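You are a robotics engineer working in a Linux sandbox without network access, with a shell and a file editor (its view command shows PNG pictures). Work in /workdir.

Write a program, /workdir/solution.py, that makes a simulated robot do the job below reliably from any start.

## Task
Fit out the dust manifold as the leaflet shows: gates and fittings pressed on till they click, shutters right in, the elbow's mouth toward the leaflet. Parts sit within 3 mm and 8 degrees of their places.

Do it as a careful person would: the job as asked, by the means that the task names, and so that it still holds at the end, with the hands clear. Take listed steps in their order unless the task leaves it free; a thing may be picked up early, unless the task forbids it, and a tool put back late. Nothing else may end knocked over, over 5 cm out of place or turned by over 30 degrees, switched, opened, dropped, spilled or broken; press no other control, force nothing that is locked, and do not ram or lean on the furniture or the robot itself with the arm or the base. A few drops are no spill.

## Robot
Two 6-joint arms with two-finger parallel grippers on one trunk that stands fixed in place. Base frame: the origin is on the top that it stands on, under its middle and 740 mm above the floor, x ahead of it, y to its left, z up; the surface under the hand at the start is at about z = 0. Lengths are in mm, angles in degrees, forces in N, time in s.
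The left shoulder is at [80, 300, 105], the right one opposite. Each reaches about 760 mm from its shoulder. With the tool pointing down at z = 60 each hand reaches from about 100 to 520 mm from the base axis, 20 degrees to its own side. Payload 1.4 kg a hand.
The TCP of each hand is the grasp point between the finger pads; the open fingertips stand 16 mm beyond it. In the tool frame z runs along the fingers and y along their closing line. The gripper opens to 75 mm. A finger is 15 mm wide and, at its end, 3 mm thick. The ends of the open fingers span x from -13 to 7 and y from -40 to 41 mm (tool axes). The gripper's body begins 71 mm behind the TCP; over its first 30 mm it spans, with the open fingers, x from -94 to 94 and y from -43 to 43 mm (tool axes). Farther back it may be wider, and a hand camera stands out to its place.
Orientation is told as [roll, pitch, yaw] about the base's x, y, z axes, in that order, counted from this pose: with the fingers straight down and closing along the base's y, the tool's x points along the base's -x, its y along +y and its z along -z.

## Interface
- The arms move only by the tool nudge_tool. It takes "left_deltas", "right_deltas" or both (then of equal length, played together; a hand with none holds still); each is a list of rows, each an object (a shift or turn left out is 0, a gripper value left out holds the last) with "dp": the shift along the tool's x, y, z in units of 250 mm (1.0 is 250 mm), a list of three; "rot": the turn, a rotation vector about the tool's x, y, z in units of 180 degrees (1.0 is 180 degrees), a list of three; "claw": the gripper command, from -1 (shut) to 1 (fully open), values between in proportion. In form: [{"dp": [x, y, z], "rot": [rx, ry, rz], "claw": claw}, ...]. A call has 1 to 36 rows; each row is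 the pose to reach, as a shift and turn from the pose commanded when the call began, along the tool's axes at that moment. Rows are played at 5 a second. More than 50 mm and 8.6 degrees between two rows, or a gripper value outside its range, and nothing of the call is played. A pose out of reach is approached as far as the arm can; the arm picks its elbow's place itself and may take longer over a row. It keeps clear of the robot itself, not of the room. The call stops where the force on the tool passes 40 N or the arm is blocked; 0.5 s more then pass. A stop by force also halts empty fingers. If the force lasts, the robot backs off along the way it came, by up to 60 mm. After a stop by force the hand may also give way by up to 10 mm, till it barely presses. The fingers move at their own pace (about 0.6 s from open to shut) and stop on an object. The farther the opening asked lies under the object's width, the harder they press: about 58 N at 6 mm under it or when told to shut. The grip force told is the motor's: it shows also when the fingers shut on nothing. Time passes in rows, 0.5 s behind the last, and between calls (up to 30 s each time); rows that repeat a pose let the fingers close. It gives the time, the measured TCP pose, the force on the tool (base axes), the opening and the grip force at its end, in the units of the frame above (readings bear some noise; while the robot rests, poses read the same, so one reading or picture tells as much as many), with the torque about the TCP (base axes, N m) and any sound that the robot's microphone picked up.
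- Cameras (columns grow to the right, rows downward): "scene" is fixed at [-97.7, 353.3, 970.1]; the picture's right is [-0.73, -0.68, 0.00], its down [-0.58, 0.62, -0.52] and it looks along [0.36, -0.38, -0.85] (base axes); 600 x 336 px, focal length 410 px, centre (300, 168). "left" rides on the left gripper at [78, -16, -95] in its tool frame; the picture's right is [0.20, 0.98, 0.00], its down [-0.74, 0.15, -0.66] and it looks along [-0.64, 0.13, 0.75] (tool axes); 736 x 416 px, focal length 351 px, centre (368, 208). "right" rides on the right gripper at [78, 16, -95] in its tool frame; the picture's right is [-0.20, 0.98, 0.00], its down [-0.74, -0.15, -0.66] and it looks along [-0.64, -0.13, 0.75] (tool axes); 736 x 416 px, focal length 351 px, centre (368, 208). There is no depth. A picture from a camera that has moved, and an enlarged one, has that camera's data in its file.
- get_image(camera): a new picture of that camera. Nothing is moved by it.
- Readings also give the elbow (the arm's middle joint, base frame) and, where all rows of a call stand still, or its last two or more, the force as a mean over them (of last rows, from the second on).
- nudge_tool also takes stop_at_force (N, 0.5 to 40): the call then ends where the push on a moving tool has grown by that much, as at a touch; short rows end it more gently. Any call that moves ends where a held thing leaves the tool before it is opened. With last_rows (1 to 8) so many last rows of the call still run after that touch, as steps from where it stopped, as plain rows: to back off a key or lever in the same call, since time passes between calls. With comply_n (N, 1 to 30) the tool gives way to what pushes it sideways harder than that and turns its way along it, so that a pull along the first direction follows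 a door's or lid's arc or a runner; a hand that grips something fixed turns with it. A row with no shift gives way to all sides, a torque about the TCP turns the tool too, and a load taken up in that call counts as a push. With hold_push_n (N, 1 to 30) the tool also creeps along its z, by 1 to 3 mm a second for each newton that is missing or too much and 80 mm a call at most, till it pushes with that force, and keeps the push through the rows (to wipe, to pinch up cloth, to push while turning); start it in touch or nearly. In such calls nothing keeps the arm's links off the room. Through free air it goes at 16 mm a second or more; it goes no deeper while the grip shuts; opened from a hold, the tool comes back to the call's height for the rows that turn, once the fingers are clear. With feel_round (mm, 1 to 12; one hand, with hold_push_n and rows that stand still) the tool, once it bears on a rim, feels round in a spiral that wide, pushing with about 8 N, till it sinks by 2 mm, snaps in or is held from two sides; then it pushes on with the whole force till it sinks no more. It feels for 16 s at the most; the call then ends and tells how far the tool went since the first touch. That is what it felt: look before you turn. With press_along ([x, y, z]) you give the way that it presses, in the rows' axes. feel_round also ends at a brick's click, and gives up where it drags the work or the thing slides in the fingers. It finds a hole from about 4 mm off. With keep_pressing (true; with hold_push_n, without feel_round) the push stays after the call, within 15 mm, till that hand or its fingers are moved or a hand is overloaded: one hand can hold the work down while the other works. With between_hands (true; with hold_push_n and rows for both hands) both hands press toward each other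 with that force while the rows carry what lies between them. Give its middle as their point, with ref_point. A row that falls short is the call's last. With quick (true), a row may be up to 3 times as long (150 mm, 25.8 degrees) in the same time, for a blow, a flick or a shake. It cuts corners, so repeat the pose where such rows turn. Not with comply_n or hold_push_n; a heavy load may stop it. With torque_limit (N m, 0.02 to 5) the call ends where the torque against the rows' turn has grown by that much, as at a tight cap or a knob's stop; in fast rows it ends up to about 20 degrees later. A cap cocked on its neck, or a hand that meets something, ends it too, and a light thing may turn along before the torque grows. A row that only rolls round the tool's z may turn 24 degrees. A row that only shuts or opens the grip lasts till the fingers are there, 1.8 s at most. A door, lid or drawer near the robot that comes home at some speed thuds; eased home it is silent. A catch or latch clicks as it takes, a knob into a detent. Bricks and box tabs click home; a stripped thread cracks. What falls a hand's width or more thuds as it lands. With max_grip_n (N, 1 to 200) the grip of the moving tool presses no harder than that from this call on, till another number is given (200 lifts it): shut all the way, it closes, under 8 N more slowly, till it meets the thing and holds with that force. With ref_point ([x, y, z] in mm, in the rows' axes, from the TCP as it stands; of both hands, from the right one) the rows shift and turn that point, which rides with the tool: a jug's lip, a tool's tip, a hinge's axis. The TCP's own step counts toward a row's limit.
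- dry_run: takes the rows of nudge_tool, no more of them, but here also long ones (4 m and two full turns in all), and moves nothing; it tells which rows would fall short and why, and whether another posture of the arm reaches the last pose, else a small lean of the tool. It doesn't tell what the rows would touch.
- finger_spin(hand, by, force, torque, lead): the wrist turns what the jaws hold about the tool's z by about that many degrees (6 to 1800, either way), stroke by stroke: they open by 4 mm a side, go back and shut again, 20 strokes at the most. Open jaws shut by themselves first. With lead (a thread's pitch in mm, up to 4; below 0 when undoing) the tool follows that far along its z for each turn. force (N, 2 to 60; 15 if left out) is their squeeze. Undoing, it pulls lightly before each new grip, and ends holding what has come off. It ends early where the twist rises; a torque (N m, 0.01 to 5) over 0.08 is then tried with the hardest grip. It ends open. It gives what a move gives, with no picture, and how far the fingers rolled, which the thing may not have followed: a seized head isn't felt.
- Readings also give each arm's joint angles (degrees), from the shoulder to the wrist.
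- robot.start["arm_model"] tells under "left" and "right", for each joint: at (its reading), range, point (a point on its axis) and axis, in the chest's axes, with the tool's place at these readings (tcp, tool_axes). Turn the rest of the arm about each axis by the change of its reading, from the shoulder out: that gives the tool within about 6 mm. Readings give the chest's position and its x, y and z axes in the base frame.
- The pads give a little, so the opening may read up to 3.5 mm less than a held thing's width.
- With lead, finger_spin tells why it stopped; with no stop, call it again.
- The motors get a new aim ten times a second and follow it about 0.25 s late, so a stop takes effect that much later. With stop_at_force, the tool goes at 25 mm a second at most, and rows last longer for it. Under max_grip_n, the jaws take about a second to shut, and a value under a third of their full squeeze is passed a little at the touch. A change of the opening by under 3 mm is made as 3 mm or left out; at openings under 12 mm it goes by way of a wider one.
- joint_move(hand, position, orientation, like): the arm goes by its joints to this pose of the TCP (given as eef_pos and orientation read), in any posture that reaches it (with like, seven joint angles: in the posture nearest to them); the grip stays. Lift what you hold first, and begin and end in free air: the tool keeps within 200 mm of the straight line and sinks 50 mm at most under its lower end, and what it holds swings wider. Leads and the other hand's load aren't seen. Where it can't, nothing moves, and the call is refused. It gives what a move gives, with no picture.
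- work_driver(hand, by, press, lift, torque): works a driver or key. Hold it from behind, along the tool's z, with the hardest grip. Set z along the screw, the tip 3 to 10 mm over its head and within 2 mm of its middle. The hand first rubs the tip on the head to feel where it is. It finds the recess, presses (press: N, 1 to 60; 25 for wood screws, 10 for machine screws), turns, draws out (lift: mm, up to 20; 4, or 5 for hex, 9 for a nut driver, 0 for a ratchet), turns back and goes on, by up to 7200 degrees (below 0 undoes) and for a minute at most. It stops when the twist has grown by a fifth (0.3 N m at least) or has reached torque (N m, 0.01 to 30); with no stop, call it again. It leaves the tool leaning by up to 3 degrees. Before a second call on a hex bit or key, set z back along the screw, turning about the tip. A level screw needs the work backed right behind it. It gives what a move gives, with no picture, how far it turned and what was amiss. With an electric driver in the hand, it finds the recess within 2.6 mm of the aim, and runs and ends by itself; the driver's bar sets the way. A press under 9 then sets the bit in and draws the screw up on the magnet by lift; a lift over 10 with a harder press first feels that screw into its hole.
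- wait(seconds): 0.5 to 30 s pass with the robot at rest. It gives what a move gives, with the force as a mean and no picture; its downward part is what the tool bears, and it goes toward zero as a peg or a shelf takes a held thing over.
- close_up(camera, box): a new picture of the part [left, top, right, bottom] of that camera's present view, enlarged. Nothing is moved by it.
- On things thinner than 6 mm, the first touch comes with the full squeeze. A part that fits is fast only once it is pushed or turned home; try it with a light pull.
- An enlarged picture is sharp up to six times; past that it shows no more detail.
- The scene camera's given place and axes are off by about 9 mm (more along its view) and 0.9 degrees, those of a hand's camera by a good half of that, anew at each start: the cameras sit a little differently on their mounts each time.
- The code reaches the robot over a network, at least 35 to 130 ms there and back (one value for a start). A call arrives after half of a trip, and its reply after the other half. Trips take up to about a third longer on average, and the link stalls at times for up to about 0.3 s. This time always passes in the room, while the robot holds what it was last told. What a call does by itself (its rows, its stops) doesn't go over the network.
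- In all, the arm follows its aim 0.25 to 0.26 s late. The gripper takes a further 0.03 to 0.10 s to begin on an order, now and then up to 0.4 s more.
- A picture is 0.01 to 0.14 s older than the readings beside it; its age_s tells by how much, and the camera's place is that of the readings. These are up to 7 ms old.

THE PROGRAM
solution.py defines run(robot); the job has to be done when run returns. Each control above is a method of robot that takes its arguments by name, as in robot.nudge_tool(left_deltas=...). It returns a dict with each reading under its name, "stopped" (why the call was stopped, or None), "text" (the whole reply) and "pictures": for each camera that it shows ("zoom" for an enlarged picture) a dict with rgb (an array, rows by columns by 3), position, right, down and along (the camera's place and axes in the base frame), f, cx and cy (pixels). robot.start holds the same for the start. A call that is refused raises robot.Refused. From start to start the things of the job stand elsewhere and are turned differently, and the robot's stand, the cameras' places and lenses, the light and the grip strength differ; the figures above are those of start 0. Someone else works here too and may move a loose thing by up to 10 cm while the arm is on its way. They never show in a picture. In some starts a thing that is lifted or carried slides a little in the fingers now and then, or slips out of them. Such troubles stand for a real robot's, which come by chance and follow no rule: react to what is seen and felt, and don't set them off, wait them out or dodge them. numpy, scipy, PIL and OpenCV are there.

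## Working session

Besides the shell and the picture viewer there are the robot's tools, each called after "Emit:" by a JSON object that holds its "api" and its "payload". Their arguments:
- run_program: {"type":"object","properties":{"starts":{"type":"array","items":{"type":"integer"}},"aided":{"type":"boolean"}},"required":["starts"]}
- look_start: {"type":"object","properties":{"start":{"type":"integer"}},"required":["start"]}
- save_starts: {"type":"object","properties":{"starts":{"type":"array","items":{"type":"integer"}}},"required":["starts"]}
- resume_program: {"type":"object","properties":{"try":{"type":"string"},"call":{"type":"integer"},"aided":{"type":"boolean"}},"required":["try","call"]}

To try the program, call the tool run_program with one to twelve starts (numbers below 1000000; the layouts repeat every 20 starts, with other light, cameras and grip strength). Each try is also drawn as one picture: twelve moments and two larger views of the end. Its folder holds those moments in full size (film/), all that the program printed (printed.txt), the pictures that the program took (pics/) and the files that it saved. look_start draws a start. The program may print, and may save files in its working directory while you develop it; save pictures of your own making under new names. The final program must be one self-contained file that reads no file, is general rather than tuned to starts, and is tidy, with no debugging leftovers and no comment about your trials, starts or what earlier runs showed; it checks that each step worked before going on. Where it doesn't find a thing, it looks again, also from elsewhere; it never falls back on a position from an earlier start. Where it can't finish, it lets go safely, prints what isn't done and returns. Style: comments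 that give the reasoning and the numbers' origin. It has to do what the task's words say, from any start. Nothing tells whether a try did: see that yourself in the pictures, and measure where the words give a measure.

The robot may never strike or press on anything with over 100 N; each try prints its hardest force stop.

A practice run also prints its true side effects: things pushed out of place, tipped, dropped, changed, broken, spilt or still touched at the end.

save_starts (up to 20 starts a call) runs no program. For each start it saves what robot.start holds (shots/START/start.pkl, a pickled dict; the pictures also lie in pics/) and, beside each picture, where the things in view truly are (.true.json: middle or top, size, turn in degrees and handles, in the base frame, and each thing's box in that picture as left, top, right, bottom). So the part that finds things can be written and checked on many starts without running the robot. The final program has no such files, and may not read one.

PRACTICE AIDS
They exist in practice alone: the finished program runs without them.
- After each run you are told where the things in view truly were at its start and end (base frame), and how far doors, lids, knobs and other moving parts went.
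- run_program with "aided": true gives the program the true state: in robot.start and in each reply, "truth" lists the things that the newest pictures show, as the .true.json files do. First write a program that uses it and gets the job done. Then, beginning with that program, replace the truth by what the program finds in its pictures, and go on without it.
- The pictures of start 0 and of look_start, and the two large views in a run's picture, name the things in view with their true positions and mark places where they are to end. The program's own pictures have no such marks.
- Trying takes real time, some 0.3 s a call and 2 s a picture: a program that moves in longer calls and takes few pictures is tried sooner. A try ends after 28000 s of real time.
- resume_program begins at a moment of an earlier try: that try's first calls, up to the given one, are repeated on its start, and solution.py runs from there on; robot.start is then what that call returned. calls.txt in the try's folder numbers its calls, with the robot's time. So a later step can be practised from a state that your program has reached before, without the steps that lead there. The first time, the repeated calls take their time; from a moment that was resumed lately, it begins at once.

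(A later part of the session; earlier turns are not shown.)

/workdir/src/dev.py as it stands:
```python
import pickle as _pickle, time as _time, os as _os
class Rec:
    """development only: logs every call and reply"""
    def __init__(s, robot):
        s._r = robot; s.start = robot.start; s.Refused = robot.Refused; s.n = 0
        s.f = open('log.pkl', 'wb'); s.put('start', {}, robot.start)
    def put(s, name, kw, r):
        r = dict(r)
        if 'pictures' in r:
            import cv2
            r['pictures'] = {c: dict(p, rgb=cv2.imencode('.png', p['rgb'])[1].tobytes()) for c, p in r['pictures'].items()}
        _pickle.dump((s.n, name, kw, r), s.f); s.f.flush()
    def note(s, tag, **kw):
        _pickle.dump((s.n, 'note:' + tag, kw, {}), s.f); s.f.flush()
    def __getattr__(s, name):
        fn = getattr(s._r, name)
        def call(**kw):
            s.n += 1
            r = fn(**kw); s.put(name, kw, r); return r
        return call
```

```bash
cd /workdir; cat s/80_plan.py s/90_run.py d/full.py d/dev.py
```

```text
# ---------------------------------------------------------------------------------------------
# Planning the grips. Few parts lie so that one arm can take them straight to their place: most are
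# first put down nearer, turned or stood up, and gripped anew, by either arm.

BACK, HOVER = 55.0, 32.0        # mm from which the fingers come at a part, and a part comes at its place
SHUTTER_IN = shift(-49.5, 0, SLOT - 2)          # a shutter's seat in its gate, as the leaflet's top view has it
SHUTTER_WAY = 56.5                              # from its tip at the slot's mouth to its seat


class Move:
    """One grip: the arm takes the part with it to the target, which is a port's seat or a pose on the table."""

    def __init__(self, part, arm, choice, target, upright, port_colour, cost):
        self.part, self.arm, self.choice, self.target, self.port, self.cost = part, arm, choice, target, port_colour, cost
        i = choice % len(part.kind.grip)
        self.grip, self.width = part.kind.grip[i], part.kind.width[i]
        self.release = target @ part.kind.tipped[i] if upright else target


class Planner(Scout):
    def gate_at(self, colour):
        return next(part for part in self.parts if part.kind.name == 'gate' and part.colour == colour)

    def seat_for(self, part, colour):
        """Where a part belongs at this port, in the manifold's frame."""
        gate = port(colour) @ shift(0, 0, RING - GATE_BODY[0])
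        if part.kind.name == 'gate':
            return gate
        return self.gate_at(colour).seat @ SHUTTER_IN if part.kind.name == 'shutter' else gate @ shift(0, 0, GATE_BODY[1])

    def goals(self, part):
        taken = [other.port for other in self.parts if other.kind is part.kind]
        turns = range(-90, 91, 15) if part.kind.is_round else [0]
        return [(colour, self.manifold @ self.seat_for(part, colour) @ rz(a)) for colour in part.ports if colour not in taken
                for a in turns]

    def free_places(self, part, count=450):
        """Places on the open table in front of the manifold, drawn at random and turned at random."""
        x, y, yaw = self.random.uniform((-330, -400, -180), (-115, 480, 180), (6 * count, 3)).T
        places = self.manifold @ shift(x, y, 0) @ rz(yaw)
        room = clearance(self.fixed_ground() + self.part_solids([part]), np.c_[places[:, :3, 3] + (0, 0, 15), np.full(len(x), 45)])
        return places[(room > 22) & (places[:, 0, 3] > 150)][:count]

    def strain(self, arm, tools):
        """A cost for each tool pose: small in an easy posture, growing near the joints' stops, infinite beyond."""
        q = joint_angles(arm.side, tools)
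        margin = arm.margin(q)
        twisted = np.nan_to_num(np.maximum(np.abs(q[..., 4]) - 35, 0) / 30 + np.maximum(np.abs(q[..., 5]) - 85, 0) / 40)
        return np.where(margin > 3, 2.5 / np.maximum(margin - 1, 2) + twisted ** 2, np.inf)

    def grip_costs(self, poses, grips, allowed, leaving):
        """For each pose, arm and grip, the cost of the worst posture at the grip and at the ends of its straight ways."""
        tools = poses[:, None] @ grips[allowed]
        costs = np.full((len(poses), 2, len(grips)), np.inf)
        for k, arm in enumerate(self.arms):
            cost = self.strain(arm, tools)
            i, j = np.nonzero(np.isfinite(cost))
            for end in (tools[i, j] @ shift(0, 0, -BACK), shift(*leaving) @ tools[i, j]):
                cost[i, j] = np.maximum(cost[i, j], self.strain(arm, end))
            costs[:, k, allowed] = cost + 1
        return costs.reshape(len(poses), 2 * len(grips))

    def room_for(self, arm, tool, width, leaving, without):
        """The least clearance while the open hand comes at a grip, and while it takes the part away."""
        tools = np.r_[tool @ shift(0, 0, -np.array([0, 12, 30, BACK])), shift(*np.outer(leaving, (0.5, 1))) @ tool]
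        return self.gaps(arm, joint_angles(arm.side, tools), gripper_balls(arm.side, opening_for(width)),
                         self.solids(arm, without, parked=True), floor=-60).min()

    def parking_place(self, arm):
        """A free place where the arm can put its load down again as it lay, however it has slid in the fingers."""
        part, grip = arm.part, inv(arm.grip)
        places = self.free_places(part) @ part.kind.rests[part.kind.rest_of(part.pose)]
        costs = self.grip_costs(places, grip[None], [0], HOVER * UP)[:, self.arms.index(arm)]
        costs += norm(places[:, :3, 3] - arm.tool[:3, 3]) / 300
        for i in np.argsort(costs)[:30]:
            if np.isfinite(costs[i]) and self.room_for(arm, places[i] @ grip, arm.opening, HOVER * UP, [part]) > 8:
                return places[i]
        raise Setback(f'no place is found to put the {part} down')

    def plan(self, part):
        """The first move of the cheapest series of up to four grips that takes a part to its place, or None."""
        kind, goals, rest = part.kind, self.goals(part), part.kind.rest_of(part.pose)
        count, up = len(kind.grip), HOVER * UP
        out = -(SHUTTER_WAY + 15) * self.manifold[:3, 0] if kind.name == 'shutter' else up
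        # The nodes are where it lies, places to put it down upright or as it lies, and its seats.
        groups = [(part.pose[None], kind.grip, kind.over_table[rest], up),
                  (self.free_places(part) @ kind.rests[0], kind.tipped @ kind.grip, kind.over_table[0], up),
                  (self.free_places(part)[:999 * rest] @ kind.rests[rest], kind.grip, kind.over_table[rest], up),
                  (np.array([pose for _, pose in goals]), kind.grip, kind.fits, out)]
        poses, costs = np.concatenate([g[0] for g in groups]), np.concatenate([self.grip_costs(*g) for g in groups])
        group = np.repeat(np.arange(4), [len(g[0]) for g in groups])
        upright, seats = (group == 1) | ((group == 0) & (rest == 0)), np.flatnonzero(group == 3)
        no_taking = np.where((upright[:, None] & np.tile(kind.sideways, 2)) | (group == 3)[:, None], np.inf, 0)
        costs[seats] += np.tile((kind.lean - 24) / 20, 2) ** 2          # with this lean the camera sees the joint best
        for failed in part.failed:
            costs[0, failed] += 3
        checked = set()
        for _ in range(600):
            # onward[n][node, grip]: the cost from putting the part there with that grip, with n more grips to come.
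            taking, onward = costs + no_taking, [np.where((group == 3)[:, None], costs, np.inf)]
            for _ in range(3):
                further = (taking + onward[-1].min(0)).min(1, keepdims=True)
                further[0] = np.inf
                onward.append(costs + further)
            totals = [(taking[0] + each.min(0)).min() for each in onward]
            if not np.isfinite(min(totals)):
                return None
            node, series = 0, []
            for each in onward[int(np.argmin(totals))::-1]:
                grip = int(np.argmin(taking[node] + each.min(0)))
                series += [(node, grip), (int(np.argmin(each[:, grip])), grip)]
                node = series[-1][0]
            colour = goals[node - seats[0]][0]
            # Clearance is slow to reckon, so it is added only to the grips that come up as the best.
            fresh = [step for step in series if step not in checked]
            if not fresh:
                node, grip = series[1]
                return Move(part, self.arms[grip // count], grip, poses[node], group[node] == 1,
                            colour if group[node] == 3 else None, min(totals))
            for node, grip in fresh:
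                checked.add((node, grip))
                _, grips, _, leaving = groups[group[node]]
                without = [part] + self.at_port(colour) * int(group[node] == 3)
                room = self.room_for(self.arms[grip // count], poses[node] @ grips[grip % count], kind.width[grip % count], leaving, without)
                costs[node, grip] += np.inf if room < 2.5 else max(0, (5 if group[node] == 3 else 12) - room) / 5
                if room < 2.5:
                    break
        return None


def make_stages(kinds):
    """The leaflet's steps, in their order: the gates, the shutters, and the fittings on the gates."""
    fittings = ('elbow', 'black'), ('reducer', 'grey'), ('cuff', 'orange'), ('cap', 'white')
    return [[Part(kinds['gate'], colour, [colour]) for colour in PORTS],
            [Part(kinds['shutter'], 'steel', PORTS) for _ in PORTS],
            [Part(kinds[name], colour, [where]) for (name, colour), where in zip(fittings, PORTS)]]


# ---------------------------------------------------------------------------------------------
# The job.

MOST_STEPS, MOST_SETBACKS = 80, 25      # it takes some 25 steps; the rest is room for setbacks
RIGHT_IN = 1.5                          # mm that a shutter may seem short: half of what the task allows


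def advance(worker, todo):
    """Take one step toward fitting these parts: find what is missing, or make the cheapest move."""
    missing = [part for part in worker.loose() if part.pose is None]
    if missing:
        worker.search(missing)
    known = [part for part in todo if part.pose is not None]
    for part in known:
        if not part.facing_known:
            worker.inspect(part)
    move = min(filter(None, map(worker.plan, known)), key=lambda move: move.cost, default=None)
    if move is None:
        for part in known:
            part.forget()
        raise Setback('no way is found to take the ' + ' or the '.join(map(str, todo)))
    try:
        worker.carry_out(move)
    except Setback:
        move.part.failed.append(move.choice)
        raise


def work(worker, stages, unchecked):
    """Do the stages in their order. unchecked lists the shutters to look at before the last stage, and again after it."""
    setbacks = 0
    for _ in range(MOST_STEPS):
        try:
            for arm in worker.arms:
                worker.recover(arm)
            checkpoint(worker, 'step')
            gates, shutters, fittings = ([part for part in stage if not part.fitted] for stage in stages)
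            if gates or shutters or (fittings and len(unchecked) <= len(PORTS)):
                advance(worker, gates or shutters or fittings)
            elif unchecked:
                shutter = next(part for part in stages[1] if part.port == unchecked[0])
                short = worker.review(shutter)
                worker.push_home(shutter, short) if short > RIGHT_IN else unchecked.pop(0)
            else:
                return
        except Setback as setback:
            print(f'[{worker.arms[0].robot.n}] Setback: {setback}.')
            dbg('SETBACK', setback)
            setbacks += 1
            if setbacks > MOST_SETBACKS:
                return


def run(robot):
    global _robot
    _robot = robot = Rec(robot); t0 = _time.time()
    if 'BLOB' in globals():
        W, stages = resumed(robot, BLOB); named(W)
    else:
        arms = [Arm(robot, n) for n in ('left', 'right')]
        for a in arms: a.wake(home(a))
        stages = make_stages(make_kinds())
        W = Worker(arms, sum(stages, [])); named(W)
        W.calibrate(); robot.note('search')
    global MOST_STEPS
    MOST_STEPS = globals().get('MOVES', 60)
    work(W, stages, list(PORTS * 2))
    for a in W.arms: W.go_home(a)
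    print('done', [str(p) for p in W.parts if not p.fitted], robot.n, robot.t, round(_time.time() - t0), round(_time.process_time()))
import pickle as _pickle, time as _time
np.set_printoptions(precision=2, suppress=True, linewidth=170)
class Rec:
    def __init__(s, robot):
        s._r = robot; s.start = robot.start; s.Refused = robot.Refused; s.n = 0; s.truth = robot.start.get('truth'); s.t = 0
        s.f = open('log.pkl', 'wb'); s.put('start', {}, robot.start)
    def put(s, name, kw, r):
        r = dict(r); r.pop('text', None) if name != 'dry_run' and not r.get('stopped') else None
        if 'pictures' in r:
            r['pictures'] = {c: dict(p, rgb=cv2.imencode('.png', p['rgb'])[1].tobytes()) for c, p in r['pictures'].items()}
        _pickle.dump((s.n, name, kw, r), s.f); s.f.flush()
    def note(s, tag, **kw):
        _pickle.dump((s.n, 'note:' + tag, kw, {}), s.f); s.f.flush()
    def __getattr__(s, name):
        fn = getattr(s._r, name)
        def call(**kw):
            s.n += 1
            r = fn(**kw); s.put(name, kw, r)
            s.truth = r.get('truth', s.truth); s.t = r.get('time_s', s.t)
            for k, v in r.items():
                if ('heard' in k and v != 'snap') or ('out of reach' in k and s.n > 8) or (k == 'stopped' and v): print(f'  [{s.n}] {k}: {v}')
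            return r
        return call
_dbg = open('debug.txt', 'w')
def dbg(*a): print(*a, file=_dbg, flush=True)
def euler(T): return np.r_[T[:3, 3], Rotation.from_matrix(T[:3, :3]).as_euler('xyz', degrees=True)]
_look = Arm.look
def _look2(self, at=None, reach=0):
    v = _look(self, at, reach); v.n = self.robot.n
    self.robot.note('look', arm=self.name, camera=v.pose, tool=self.tool, opening=self.opening, bare=self.bare, offset=self.offset, grip=self.grip, part=str(self.part))
    return v
Arm.look = _look2
_add = Calibration.add
def _add2(self, arm, fit):
    before = between(fit.pose, self.manifold, (0, 0, DECK)) if self.sightings else 0
    _add(self, arm, fit)
    P = arm.tool @ arm.mount @ inv(fit.view.pose) @ fit.pose
    dbg(f'[{arm.robot.n}] sight {arm.name} {fit.score:.2f} q', np.round(arm.q), 'miss', before, '->', between(P, self.manifold, (0, 0, DECK)))
    arm.robot.note('calib', values=self.values.copy(), mounts=self.mounts, manifold=self.manifold)
Calibration.add = _add2
_play = Arm.play
def _play2(self, aims, opening=None, **o):
    q0 = self.bare
    try: _play(self, aims, opening, **o)
    finally:
        self.robot.note('play', arm=self.name, aim=np.array(aims[-1]), lag=self.lag, bare=self.bare, q0=q0, rows=len(aims), force=self.force)
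        if np.abs(self.lag).max() > 3 and self.part is None: dbg(f'  [{self.robot.n}] big lag', self.lag, 'at', self.aim)
Arm.play = _play2
def state_of(S):
    return dict(n=S.arms[0].robot.n, values=S.calibration.values.copy(), mounts=S.calibration.mounts, sightings=list(S.calibration.sightings), leaflet=S.leaflet,
                arms=[{k: _pickle.loads(_pickle.dumps(v)) for k, v in vars(a).items() if k not in ('robot', 'part', 'lens')} | dict(held=a.part and S.parts.index(a.part), f=a.lens.f) for a in S.arms],
                parts=[{k: v for k, v in vars(p).items() if k not in ('kind', 'move')} | dict(move=p.move and dict(vars(p.move), part=None, arm=S.arms.index(p.move.arm))) for p in S.parts], random=S.random.bit_generator.state)
def checkpoint(S, tag):
    dbg(f'[{S.arms[0].robot.n}] checkpoint', tag)
    S.arms[0].robot.note('checkpoint', label=tag, state=state_of(S))
def show(view, tag, items):
    _robot.note('show', view=view.n, label=tag, poses=[(getattr(m, 'name', None), P) for m, P in items], camera=view.pose)
def named(W):
    for p in W.parts: p.kind.mesh.name = p.kind.name
    W.collar.name, W.mesh.name = 'collar', 'manifold'
def resumed(robot, blob):
    import base64, zlib
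    st = _pickle.loads(zlib.decompress(base64.b64decode(blob))); robot.n = st['n']; arms = []
    stages = make_stages(make_kinds()); parts = sum(stages, [])
    for s in st['arms']:
        a = Arm.__new__(Arm); vars(a).update(s); a.robot = robot; a.part = None if s['held'] is None else parts[s['held']]
        a.lens = View(dict(f=s['f'], cx=368, cy=208, rgb=np.zeros((416, 736, 3), np.uint8)), np.eye(4)); arms.append(a)
    W = Worker(arms, parts)
    for p, s in zip(parts, st['parts']):
        vars(p).update(s)
        if p.move: m = Move.__new__(Move); vars(m).update(p.move, part=p, arm=arms[p.move['arm']]); p.move = m
    W.calibration.values, W.calibration.mounts, W.calibration.sightings, W.leaflet = st['values'], st['mounts'], st['sightings'], st['leaflet']
    W.random.bit_generator.state = st['random']
    vars(W).update(st.get('extra', {}))
    return W, stages
```

```bash
cd /workdir; cat s/85_work.py
```

```text
# ---------------------------------------------------------------------------------------------
# Taking parts, putting them down, and fitting them.

PUSHES = (12, 19, 25, 31, 36, 41)               # N; a push fit takes up to 25, and the joints' friction some 10 more
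SLIDES = (1.5, 3, 4.5)                          # N; a shutter runs lightly, and a harder push levers its gate off
# Between the pads a part can slide along the tool's x and z and turn about its y; little else.
GRIP_DOUBT = (2.5, 1, 2.5, 1.5, 3, 1.5)
GRIP_SHIFTS = lattice(range(-10, 11), 0, range(-5, 15))
GRIP_TURNS = shift(0, 0, 8) @ ry(np.arange(-24, 25, 2)) @ shift(0, 0, -8)
SEAT_DOUBT, SEAT_SHIFTS = (3, 3, 3, 0.3, 0.3, 1), lattice(*[np.arange(-9, 9.1, 1.2)] * 3)


class Worker(Planner):
    def __init__(self, arms, parts):
        super().__init__(arms, parts)
        self.collar = Mesh(collar_skin())

    def reach(self, arm, tool):
        q = joint_angles(arm.side, tool)
        if arm.margin(q) < 0 or not self.go(arm, q):
            raise Setback(f'the {arm.name} arm finds no way')

    def refind(self, arm, part, doubt):
        """Fit a loose part anew from close by. The arm may be a centimetre off there, and the part may have been moved."""
        view, mesh = arm.look(), part.kind.mesh
        steps = [between(part.pose, fit.pose, mesh.middle)[:3] for _, colour, fit in self.sight_parts(arm, view) if colour == part.colour]
        guesses = [part.pose] + [shift(*step) @ part.pose for step in steps if norm(step) < 25]
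        fits = [best_fit(view, mesh, guess, (doubt, doubt, doubt, 1.5, 1.5, doubt), (doubt / 2,) + FINE) for guess in guesses]
        fits.append(close_fit(view, mesh, part.pose, (3, 3, 3, 1.5, 1.5, 3), (), lattice(*[np.linspace(-2, 2, 21) * doubt] * 3)))
        fit = max(fits, key=lambda f: f.support)
        dbg(f'[{view.n}] refind {part}', between(part.pose, fit.pose, part.kind.mesh.middle), f'{fit.outline:.2f} {fit.score:.2f} {fit.count}', [round(f.support) for f in fits])
        show(view, 'refind', [(part.kind.mesh, fit.pose)])
        if fit.quality < POOR:
            part.forget()
            self.notice(arm, view)
            raise Setback(f'the {part} is not where it was')
        part.pose = fit.pose

    def pick(self, move):
        arm, part = move.arm, move.part
        self.go_home(self.other(arm))
        arm.set_opening(opening_for(move.width))
        self.reach(arm, part.pose @ move.grip @ shift(0, 0, -BACK))
        self.refind(arm, part, 8)
        arm.way_out = -BACK * arm.tool[:3, 2]
        arm.glide(part.pose @ move.grip @ shift(0, 0, -14), pace=5)
        self.refind(arm, part, 3)
        tool = part.pose @ move.grip
        arm.settle(tool, -12 * tool[:3, 2], 1.6, tries=3)
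        arm.part, arm.grip, arm.way_out = part, inv(arm.tool) @ part.pose, HOVER * UP
        arm.set_opening(0)
        dbg('  width', arm.opening, move.width, 'grip off', between(arm.grip, inv(move.grip), part.kind.mesh.middle))
        if not -5 < arm.opening - move.width < 3:
            self.let_go(arm, max(move.width, arm.opening))
            part.forget()
            raise Setback(f'the fingers missed the {part}')
        arm.grip = shift(0, -apply(arm.grip, apply(move.grip, (0, 0, 8)))[1], 0) @ arm.grip
        arm.glide(shift(0, 0, HOVER) @ arm.tool, learn=False)
        arm.way_out = None
        self.measure_grip(arm)

    def measure_grip(self, arm, view=None, others=()):
        """Find the held part's pose in the hand, for it may have slid. The fit is made in the tool's frame."""
        mesh, tool = arm.part.kind.mesh, arm.tool
        if arm.opening < EMPTY:
            raise Setback(f'the {arm.part} has slipped out of the fingers')
        view = copy.copy(view or arm.look(apply(tool @ arm.grip, mesh.middle), 60))
        view.pose = arm.mount
        fit = close_fit(view, mesh, arm.grip, GRIP_DOUBT, [(m, inv(tool) @ pose) for m, pose in others], GRIP_SHIFTS, GRIP_TURNS)
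        dbg(f'[{view.n}] in hand', between(arm.grip, fit.pose, mesh.middle), f'{fit.outline:.2f} {fit.score:.2f} {fit.count} {fit.support:.0f}', arm.opening)
        show(view, 'hand', [(mesh, tool @ fit.pose)] + list(others))
        if fit.quality < POOR:
            raise Setback(f'the {arm.part} cannot be made out in the hand')
        arm.grip = fit.pose

    def let_go(self, arm, width):
        arm.relax()
        arm.set_opening(opening_for(width))
        arm.part, arm.way_out = None, -BACK * arm.tool[:3, 2]
        self.withdraw(arm)

    def withdraw(self, arm):
        """Take the way out; where that leaves the arm's reach or meets something, go part of it and rise."""
        hand, solids = gripper_balls(arm.side, arm.opening), self.solids(arm, self.parts)
        least = min(self.gaps(arm, arm.q, hand, solids)[0], 3) - 1
        for share, rise in ((1, 0), (0.7, 0), (0.7, 20), (0.4, 0), (0.4, 30), (0, 40), (0, 20)):
            steps = np.outer((0.25, 0.5, 0.75, 1), share * arm.way_out + rise * UP)
            qs = joint_angles(arm.side, shift(*steps.T) @ arm.tool)
            if arm.margin(qs).min() > -1 and self.gaps(arm, qs, hand, solids).min() > least:
                arm.follow(list(qs), pace=15, learn=False)
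                break
        arm.way_out = None

    def put_down(self, arm, release, target):
        """Lower the held part by feel till the table takes it, for the table's height is known only to a centimetre."""
        part = arm.part
        self.reach(arm, shift(0, 0, HOVER) @ release @ inv(arm.grip))
        tool, arm.way_out = release @ inv(arm.grip), HOVER * UP
        arm.glide(shift(0, 0, 14) @ tool, pace=5)
        for height in (4, -3, -9, -15, -21):
            arm.glide(shift(0, 0, height) @ tool, pace=3, learn=False)
            if arm.tool[2, 3] - tool[2, 3] > height + 4.5:
                break
        dbg('  put down', height, between(tool, arm.tool), 'lag', arm.lag, arm.force)
        part.pose = shift(*(arm.tool - tool)[:3, 3]) @ target
        self.let_go(arm, arm.opening)
        self.refind(arm, part, 8)

    def set_aside(self, move):
        self.reach(move.arm, shift(0, 0, HOVER) @ move.release @ inv(move.arm.grip))
        self.measure_grip(move.arm)
        self.put_down(move.arm, move.release, move.target)

    def sight_joint(self, move, seat, spot):
        """Measure the held part and its seat in one picture of a spot in the seat's frame. Gives the seat's pose."""
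        arm, part, gate = move.arm, move.part, self.gate_at(move.port)
        mesh, host = (self.collar, port(move.port)) if part is gate else (gate.kind.mesh, gate.seat)
        inside = inv(self.manifold @ host) @ move.target
        view, host = arm.look(apply(seat, spot), 60), seat @ inv(inside)
        self.measure_grip(arm, view, [(mesh, host)])
        fit = close_fit(view, mesh, host, SEAT_DOUBT, [(part.kind.mesh, arm.tool @ arm.grip)], SEAT_SHIFTS)
        dbg(f'[{view.n}] host', between(host, fit.pose), f'{fit.outline:.2f} {fit.score:.2f} {fit.count}')
        show(view, 'joint', [(mesh, fit.pose), (part.kind.mesh, arm.tool @ arm.grip)])
        if fit.quality < POOR or norm(between(fit.pose @ inside, move.target)[:3]) > 16:
            raise Setback(f'the seat of the {part} cannot be made out')
        dbg('   part from seat', euler(inv(fit.pose @ inside) @ arm.tool @ arm.grip))
        return fit.pose @ inside

    def lead_in(self, move, out, depth, tip, enough):
        """Start the held part into its seat, by enough mm at least. Gives the seat's pose.

        In the part's frame, it comes from the side out, and its tip has to go in by depth.
        """
        arm, seat, spot = move.arm, move.target, np.add(tip, (depth + 8) * out)

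        def tool(short):
            return seat @ shift(*(short * out)) @ inv(arm.grip)

        def off():
            return between(np.eye(4), inv(seat) @ arm.tool @ arm.grip, tip)

        self.reach(arm, tool(depth + 20))
        seat = self.sight_joint(move, seat, spot)
        if self.room_for(arm, tool(0), move.width, (depth + 15) * seat[:3, :3] @ out, self.at_port(move.port)) < 0:
            raise Setback(f'the {move.part} has slid too far in the fingers')
        arm.glide(tool(depth + 10), pace=3)
        for _ in range(7):
            back = 12 * seat[:3, :3] @ out
            arm.settle(tool(depth + 4.5), back, 0.9, apply(arm.grip, tip))
            seat = self.sight_joint(move, seat, spot)
            if norm(np.cross(off()[:3], out)) < 1.6 and norm(off()[3:]) < 3.5:
                arm.way_out = (depth + 12) * unit(back)
                arm.run_up(tool(depth), back, beyond=14)
                dbg('  entered', off(), 'F', arm.force, 'lag', arm.lag)
                if off()[:3] @ out < depth - enough:
                    return seat
        raise Setback(f'the {move.part} does not go into its seat')

    def press_on(self, move):
        arm, part = move.arm, move.part
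        depth = GATE_BODY[0] if part.kind.name == 'gate' else GATE_TOP - GATE_BODY[1]
        seat = self.lead_in(move, UP, depth, (0, 0, 0), 5)
        for force in PUSHES:
            arm.press(seat @ inv(arm.grip), -force * UP)
            dbg('  pressed', force, euler(inv(seat) @ arm.tool @ arm.grip), 'F', arm.force, 'lag', arm.lag, arm.sounds)
            if 'snap' in arm.sounds:
                return
        raise Setback(f'the {part} did not click')

    def slide_in(self, move):
        """Push a shutter home in short stages, so that the push stays light where it jams."""
        arm = move.arm
        seat = self.lead_in(move, np.array([-1.0, 0, 0]), SHUTTER_WAY, (76, 0, 2), 8)
        for short in (30, 15, 0):
            for force in SLIDES:
                arm.press(seat @ shift(-short, 0, 0) @ inv(arm.grip), force * seat[:3, 0])
                dbg('  pushed', short, force, euler(inv(seat) @ arm.tool @ arm.grip), 'F', arm.force, 'lag', arm.lag, arm.sounds)
                lag = -(inv(seat) @ arm.tool @ arm.grip)[0, 3] - short
                if lag < 4:
                    break
            if short and lag > 8:
                raise Setback('a shutter jams')

    def carry_out(self, move):
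        arm, part = move.arm, move.part
        dbg(f'== {move.part} {move.arm.name} lean {move.part.kind.lean[move.choice % len(move.part.kind.grip)]} width {move.width} to', move.port, euler(move.target))
        self.pick(move)
        if move.port is None:
            return self.set_aside(move)
        arm.sounds = ''
        try:
            self.slide_in(move) if part.kind.name == 'shutter' else self.press_on(move)
            part.move, part.seat = move, self.seat_for(part, move.port)
            self.let_go(arm, move.width)
        finally:
            # What pops has been pulled off. It is taken up and pressed on anew, and that seats what is under it too.
            clicked = [other for other in self.at_port(move.port) if other.kind.name != 'shutter']
            if 'pop' in arm.sounds and clicked:
                self.unseat(clicked[-1])

    def unseat(self, part):
        print(f'The {part} has come off.')
        part.pose, part.seat = self.pose_of(part), None

    def review(self, shutter):
        """Look down on a shutter in its gate. Tells by how many mm it is short of right in."""
        gate, seat = self.gate_at(shutter.port), self.pose_of(shutter)
        handle, there = apply(seat, (12, 0, 12)), self.at_port(shutter.port)
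        eye = handle + (-90, 0, 190)
        arm = self.visit(handle, [gate, shutter], lambda eyes: 1 - norm(eyes - eye) / 400, (170, 330), 85, 45)
        if arm is None:
            raise Setback('no way is found to look at the shutters')
        view = arm.look(handle + (10, 0, 0), 62)
        others = [(part.kind.mesh, self.pose_of(part)) for part in there if part is not gate]
        host = close_fit(view, gate.kind.mesh, self.pose_of(gate), SEAT_DOUBT, others, SEAT_SHIFTS)
        seat, others = host.pose @ SHUTTER_IN, [(gate.kind.mesh, host.pose)]
        fit = close_fit(view, shutter.kind.mesh, seat, (3, 0.5, 0.3, 0.3, 0.3, 0.7), others, np.outer(np.arange(-45, 1), seat[:3, 0]))
        dbg(f'[{view.n}] review', shutter.port, between(self.pose_of(gate), host.pose), f'{host.quality:.2f}', euler(inv(seat) @ fit.pose), f'{fit.quality:.2f}')
        show(view, 'review', [(gate.kind.mesh, host.pose), (shutter.kind.mesh, fit.pose)])
        if min(host.quality, fit.quality) < POOR:
            raise Setback(f'the shutter in the {gate} cannot be made out')
        return -(inv(seat) @ fit.pose)[0, 3]

    def push_home(self, shutter, short):
        """Push a shutter in with the shut fingers, held as for gripping it but behind its handle."""
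        arm, seat = shutter.move.arm, self.pose_of(shutter)
        behind, touching = (seat @ shift(-back, 0, 0) @ shutter.move.grip for back in (short + 28, 14))
        self.go_home(self.other(arm))
        arm.set_opening(SHUT)
        self.reach(arm, shift(0, 0, 25) @ behind)
        arm.way_out = -25 * seat[:3, 0] + 15 * UP
        arm.glide(behind, pace=5)
        arm.press(touching, SLIDES[1] * seat[:3, 0])
        arm.relax()
        self.withdraw(arm)

    def recover(self, arm):
        """Get an arm free, empty and under exact command, wherever a setback left it."""
        if arm.aim is None:
            outward = unit((arm.tool[:3, 3] - (60, 300 * arm.side, 0)) * (1, 1, 0))
            arm.shove(25 * UP + 8 * outward if arm.way_out is None else arm.way_out)
            arm.way_out = None
        elif arm.way_out is not None:
            arm.relax()
            self.withdraw(arm)
        if arm.adrift and not arm.anchor(arm.q) and arm.aim is None:
            raise Setback(f'the {arm.name} arm is stuck')
        part = arm.part
        if part is not None and arm.opening < EMPTY:
            part.pose, arm.part = arm.tool @ arm.grip, None
            part.forget()
        elif part is not None:
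            place = self.parking_place(arm)
            self.put_down(arm, place, place)
```

```bash
cd /workdir; cat s/50_arm.py
```

```text
# ---------------------------------------------------------------------------------------------
# Driving one arm. Its joints are soft and sticky, and its readings are off by some degrees.

class Setback(Exception):
    """A step didn't come off; the job is taken up again from what can be seen."""


class Hopeless(Exception):
    """The job cannot go on."""


STIFFNESS = np.radians([80, 80, 80, 10, 10, 10]) * 1000     # N mm per degree, from pressing on the table
GIVE = np.array([0.35, 0.06, 0.05, 0.07, 0.1, 0.1])         # how much of a joint's lag hides in its gears
LEAST_RUN = np.array([0.4, 0.7, 0.9, 0.9, 0.9, 0.9])        # degrees; about two jumps of a sticking joint
SHUT = 2.0                                                  # empty fingers hide least of the picture like this
EMPTY = 6.0                                                 # fingers shut further than this hold nothing
LEVER = np.array([7.5, 7.5, 6.0, 4.2, 2.9, 1.0])            # mm at the fingertips per degree, roughly


class Arm:
    """Joint angles q are the true ones: the readings, corrected by the offsets that the cameras find."""

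    def __init__(self, robot, name):
        self.robot, self.name, self.side = robot, name, 1 if name == 'left' else -1
        self.offset = np.zeros(6)
        self.friction = np.array([0.45, 1.45, 1.1, 0.9, 0.85, 0.8])     # degrees by which a moving joint lags
        self.sag = np.array([0, -0.3, -0.1, 0, 0, 0])                   # and by which it hangs off its command
        self.aim, self.adrift = None, True                              # the commanded angles; whether they're only guessed
        self.part = self.grip = None                                    # what it holds, and its pose in the tool
        self.way_out = None                                             # a shift that frees it from a seat
        self.sounds = ''
        self.note(robot.start)
        picture = robot.start['pictures'][name]
        axes = np.c_[picture['right'], picture['down'], picture['along']]
        camera = shift(*picture['position']) @ twist(np.r_[0, 0, 0, rotvec(axes)], np.zeros(3))
        self.mount, self.lens = inv(self.tool) @ camera, View(picture, camera)

    def note(self, reply):
        # The joints are read to a tenth of a degree; the tool's pose is finer in place, and is blended in.
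        a, side = reply[self.name + '_joint angles'], self.side
        read = np.array([-side * a[0], a[1], a[3], a[4], side * (a[5] - 90), side * a[6]])
        roll, pitch, yaw = reply[self.name + '_orientation']
        tool, noise = shift(*reply[self.name + '_eef_pos']) @ rz(yaw) @ ry(pitch) @ rx(roll) @ DOWN, np.repeat([3, 1.3], 3)
        J = jacobian(side, read, tool[:3, 3]) / noise[:, None]
        read += np.linalg.solve(J.T @ J + np.eye(6), J.T @ (between(tool_pose(side, read), tool) / noise))
        self.lag = np.zeros(6) if self.aim is None else self.aim - read
        self.bare = read - GIVE * np.r_[np.clip(self.lag[0], -0.6, 0.6), self.lag[1:]]
        self.opening, self.force = reply[self.name + '_grip_width'], np.array(reply[self.name + '_wrist_force'])
        self.sounds += str(reply.get('heard', ''))

    @property
    def q(self):
        return self.bare + self.offset

    @property
    def tool(self):
        return tool_pose(self.side, self.q)

    def margin(self, q):
        """How many degrees the tightest joint has left; negative out of range or out of reach."""
        read = q - self.offset
        lift, bend, pitch = np.moveaxis(np.radians(np.cumsum(read[..., 1:4], axis=-1)), -1, 0)
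        # The wrist has to stay ahead of the shoulder's upright axis; 8 mm count as a degree.
        ahead = (20 + 264 * np.sin(lift) + 245 * np.sin(bend) - 60 * np.cos(bend) + 74 * np.sin(pitch) - 70) / 8
        return np.nan_to_num(np.minimum(np.minimum(read - LOWEST, HIGHEST - read).min(-1), ahead), nan=-99)

    def anchor(self, q):
        """Go by joint_move. Rows count from the commanded pose, and only this call makes that pose known."""
        aim = np.clip(q - self.offset, LOWEST + 1.5, HIGHEST - 1.5)
        T, side = tool_pose(self.side, aim), self.side
        angles = Rotation.from_matrix((T @ DOWN)[:3, :3]).as_euler('xyz', degrees=True)
        like = np.array([-side * aim[0], aim[1], 0, aim[2], aim[3], 90 + side * aim[4], side * aim[5]])
        try:
            reply = self.robot.joint_move(hand=self.name, position=T[:3, 3].tolist(), orientation=angles.tolist(), like=like.tolist())
        except self.robot.Refused:
            return False
        self.aim, self.adrift = None if reply['stopped'] else aim, bool(reply['stopped'])
        self.note(reply)
        return not self.adrift

    def shove(self, step):
        """Shift the hand by this vector from wherever it is commanded to be."""
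        count = int(norm(step) / 15) + 1
        rows = [{'dp': (step @ self.tool[:3, :3] / 250 * k / count).tolist()} for k in range(1, count + 1)]
        self.aim, self.adrift = None, True
        self.note(self.robot.nudge_tool(**{self.name + '_deltas': rows + rows[-1:]}))

    def wake(self, q):
        """Rise from the starting pose, go to q, and find the camera's mount against two backgrounds."""
        mounts = [self.find_mount()]
        for _ in range(3):
            self.shove(35 * UP)
            if self.anchor(q):
                break
        else:
            raise Hopeless(f'the {self.name} arm does not get to its waiting place')
        self.mount = max(mounts + [self.find_mount()], key=lambda found: found[1])[0]
        self.set_opening(SHUT)

    def play(self, aims, opening=None, **options):
        """Send commanded joint angles as rows."""
        aims = np.clip(aims, LOWEST + 0.5, HIGHEST - 0.5)
        while len(aims):
            steps = inv(tool_pose(self.side, self.aim)) @ tool_pose(self.side, aims[:36])
            # Near half a turn a rotation vector flips over, so each call stays well short of that.
            count = max(1, np.argmax(np.r_[norm(rotvec(steps)), 999] > 120))
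            rows = [{'dp': (T[:3, 3] / 250).tolist(), 'rot': (rotvec(T) / 180).tolist()} for T in steps[:count]]
            if opening is not None:
                rows = [dict(row, claw=float(np.clip(opening / 37.5 - 1, -1, 1))) for row in rows]
            reply = self.robot.nudge_tool(**{self.name + '_deltas': rows}, **options)
            trouble = reply['stopped'] or next((key for key in reply if 'out of reach' in key), None)
            self.aim, aims = None if trouble else aims[count - 1], aims[count:]
            self.adrift |= bool(trouble)
            self.note(reply)
            if trouble and 'now the measured one' in trouble:
                self.aim = self.bare
            if trouble and (self.aim is None or len(aims) or 'blocked' not in trouble):
                raise Setback(f'the {self.name} arm was stopped: {trouble}')

    def set_opening(self, opening):
        self.play([self.aim] * 5, opening)

    def leads(self, path, pace):
        """Commands for going through these joint angles, each joint led by as much as friction holds it back."""
        aims, way = [], np.zeros(6)
        for start, end in zip([self.q] + list(path[:-1]), path):
            way = np.where(np.abs(end - start) * LEVER > 0.15, np.sign(end - start), way)
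            # The shoulder's friction grows with its load, that is with the reach.
            reach = norm(links(self.side, end)[3][:2, 3] - (60, 300 * self.side))
            lead = self.sag + way * self.friction * (1, reach / 400, 1, 1, 1, 1) - self.offset
            aims += [np.where(way != 0, q + lead, self.aim) for q in spaced(self.side, start, end, pace, pace / 4.3)[1:]]
        return aims, way

    def sweep(self, aims, pace=48):
        """Send the commands in rows of at most pace mm, and let the arm come to rest."""
        rows = [row for start, end in zip([self.aim] + aims[:-1], aims) for row in spaced(self.side, start, end, pace, 8.4)[1:]]
        self.play(rows + rows[-1:] * 2)

    def follow(self, path, pace=30, learn=True):
        before, (aims, way) = self.q, self.leads(path, pace)
        self.sweep(aims)
        if learn:
            # A joint that was sent a fair way shows by its miss how much lead it needs in this posture.
            miss = np.clip(path[-1] - self.q, -1, 1) * ((path[-1] - before) * way > 0.6 * LEAST_RUN)
            self.sag = np.clip(self.sag + 0.55 * miss, -1.5, 1.5)
            self.friction = np.clip(self.friction + 0.22 * miss * way, 0.2, 2.6)

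    def press(self, T, force, pace=6):
        """Go to T and lead the command so far beyond it that the fingertips would push with this force there."""
        path = self.line(T, pace)
        aims = self.leads(path, pace + 3)[0]
        torque = np.degrees(jacobian(self.side, path[-1], apply(T, (0, 0, 8)))[:3].T @ force)
        self.sweep(aims + [aims[-1] + torque / STIFFNESS], pace=pace + 6)

    def relax(self):
        """Take the command back to where the arm is, so that it neither pushes nor jumps when the fingers open."""
        self.sweep([self.bare], pace=15)

    def line(self, T, step=12):
        """Joint angles along the straight way to the tool pose T."""
        start = self.tool
        change = between(start, T)
        count = int(max(norm(change[:3]) / step, norm(change[3:]) / 4)) + 1
        path = joint_angles(self.side, np.array([twist(change * k / count, start[:3, 3]) @ start for k in range(1, count + 1)]))
        if self.margin(path).min() < -1:
            raise Setback(f'the {self.name} arm cannot reach along a straight line')
        return path

    def glide(self, T, pace=12, learn=True):
        self.follow(self.line(T, pace), pace + 5, learn)

    def run_up(self, T, back, beyond=0):
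        """Come slowly at T from so far back (a vector), and go on by so many mm.

        A joint that only inches sticks and then jumps, but one that has had a run ends within a
        tenth of a degree or two. So each joint is given a run, though the way is then not quite straight.
        """
        onward = np.linspace(0, beyond, int(beyond / 2) + 1)
        start, *path = joint_angles(self.side, shift(*np.r_[[back], -np.outer(onward, unit(back))].T) @ T)
        if self.margin(np.array([start] + path)).min() < -1:
            raise Setback(f'the {self.name} arm cannot reach along a straight line')
        way = np.sign(path[0] - start + 0.2 * np.sign(self.lag))
        start = path[0] - way * np.maximum(np.abs(path[0] - start), LEAST_RUN)
        self.follow([start], learn=False)
        self.follow(list(np.linspace(start, path[0], 8)[1:]) + path[1:], learn=not beyond)

    def settle(self, T, back, tolerance, point=(0, 0, 8), tries=4):
        """Run up to T till a point on the tool is within so many mm of its place, or twice that along the way."""
        for _ in range(tries):
            self.run_up(T, back)
            miss = between(self.tool, T, point)[:3]
            dbg('   run', between(self.tool, T, point), 'lag', self.lag)
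            if norm(miss - 0.5 * (miss @ unit(back)) * unit(back)) < tolerance:
                break

    def look(self, at=None, reach=0):
        """A new picture; with a point and a reach (mm) round it, an enlarged one of that much."""
        camera = self.tool @ self.mount
        if at is None:
            picture = self.robot.get_image(camera=self.name)['pictures'][self.name]
        else:
            c = apply(inv(camera), at)
            half = np.minimum(self.lens.f * reach / max(c[2], 50) * np.array([1.5, 0.85]), self.lens.size / 2)
            centre = np.clip(self.lens.pixels(c), half, self.lens.size - half)
            corners = np.round(np.r_[centre - half, centre + half]).astype(int).tolist()
            picture = self.robot.close_up(camera=self.name, box=corners)['pictures']['zoom']
        view = View(picture, camera)
        view.blank(gripper_skins(self.side, self.opening), self.tool)
        return view

    def lens_now(self):
        """A view without a new picture, to tell which pixels the gripper and its load leave free."""
        self.lens.pose, self.lens.blind[:] = self.mount, 0
        load = [] if self.part is None else [moved(self.grip, self.part.kind.mesh.skin)]
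        self.lens.blank(gripper_skins(self.side, self.opening) + load, np.eye(4))
        return self.lens

    def find_mount(self):
        """The camera sits up to a centimetre off its given place; the open fingers show where it is."""
        view = View(self.robot.get_image(camera=self.name)['pictures'][self.name], self.mount)
        mesh, pose = Mesh(*finger_skins(self.side, self.opening), piece=1.6), np.eye(4)
        prior, eye = np.diag([8.0, 8, 8, 0.35, 0.35, 0.35]) ** 2, self.mount[:3, 3]
        for spread in (7, 6, 5, 4, 3, 3, 2, 2, 1.5, 1, 1, 0.7, 0.5, 0.4):
            edges = Edges(view, mesh, pose, most=900)
            offset, weight, width = edges.match(pose, spread, darker=True)
            use = edges.outline & (edges.at[:, 2] > -55)
            J = edges.rates(pose, eye)
            weighted = J.T * (use * weight / width ** 2 / 3)
            pull = np.linalg.solve(prior, between(pose, np.eye(4), eye))
            pose = twist(np.linalg.solve(weighted @ J + np.linalg.inv(prior), weighted @ offset + pull), eye) @ pose
        return inv(pose) @ self.mount, weight[use].mean()


def spaced(side, start, end, mm, degrees=7.0):
    """Joint angles evenly from start to end, so close that the tool goes at most so far between two."""
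    count = 1
    while True:
        path = np.linspace(start, end, count + 1)
        T = tool_pose(side, path)
        steps = inv(T[:-1]) @ T[1:]
        excess = max(norm(steps[:, :3, 3]).max() / mm, norm(rotvec(steps)).max() / degrees)
        if excess <= 1:
            return path
        count = max(count + 1, int(count * excess))


class Calibration:
    """Finds both arms' joint offsets and the manifold's place from all the pictures that showed it.

    The manifold is screwed to the level table, so each picture of it measures the camera's pose.
    """

    def __init__(self, arms):
        self.arms, self.mounts, self.sightings = arms, [arm.mount for arm in arms], []
        self.values = np.zeros(21)          # each arm: six offsets and its camera's tilt; the manifold: x, y, yaw
        self.doubt = np.r_[[2.5, 2, 2, 3, 3, 3, 0.25, 0.25, 0.25] * 2, 1e4, 1e4, 1e3]

    @property
    def manifold(self):
        return shift(self.values[18], self.values[19], 0) @ rz(self.values[20])

    def count(self, arm):
        return sum(self.arms[s[0]] is arm for s in self.sightings)

    def add(self, arm, fit):
        if not self.sightings:
            self.values[18:] = fit.pose[0, 3], fit.pose[1, 3], heading(fit.pose[:3, 0])
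        noise = 3 * np.linalg.inv(fit.firmness + 1e-3 * np.eye(6))
        self.sightings.append((self.arms.index(arm), arm.bare, inv(fit.view.pose) @ fit.pose, noise))
        for softness in (1e4, 200, 25, 25):
            self.improve(softness)
        for k, each in enumerate(self.arms):
            each.offset, each.mount = self.values[9 * k:9 * k + 6].copy(), self.mount(k)

    def mount(self, k):
        return twist(np.r_[0, 0, 0, self.values[9 * k + 6:9 * k + 9]], np.zeros(3)) @ self.mounts[k]

    def improve(self, softness):
        A, b = np.diag(self.doubt ** -2), -self.values / self.doubt ** 2
        for k, bare, seen, noise in self.sightings:
            side, q = self.arms[k].side, bare + self.values[9 * k:9 * k + 6]
            tool = tool_pose(side, q)
            pose = tool @ self.mount(k) @ seen
            point, miss = apply(pose, (0, 0, DECK)), between(pose, self.manifold, (0, 0, DECK))
            J = np.zeros((6, 21))
            J[:, 9 * k:9 * k + 6] = by_joint = jacobian(side, q, point)
            J[:, 9 * k + 6:9 * k + 9] = np.r_[np.radians(np.cross(tool[:3, :3].T, point - tool[:3, 3])).T, tool[:3, :3]]
            J[[0, 1, 5], [18, 19, 20]] = -1
            # Play and flex leave about a tenth of a degree in each joint; sightings far off count for less.
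            weight = np.linalg.inv(noise + 0.1 ** 2 * by_joint @ by_joint.T)
            weight /= 1 + miss @ weight @ miss / softness
            A, b = A + J.T @ weight @ J, b + J.T @ weight @ miss
        self.values += np.linalg.solve(A, b)
```

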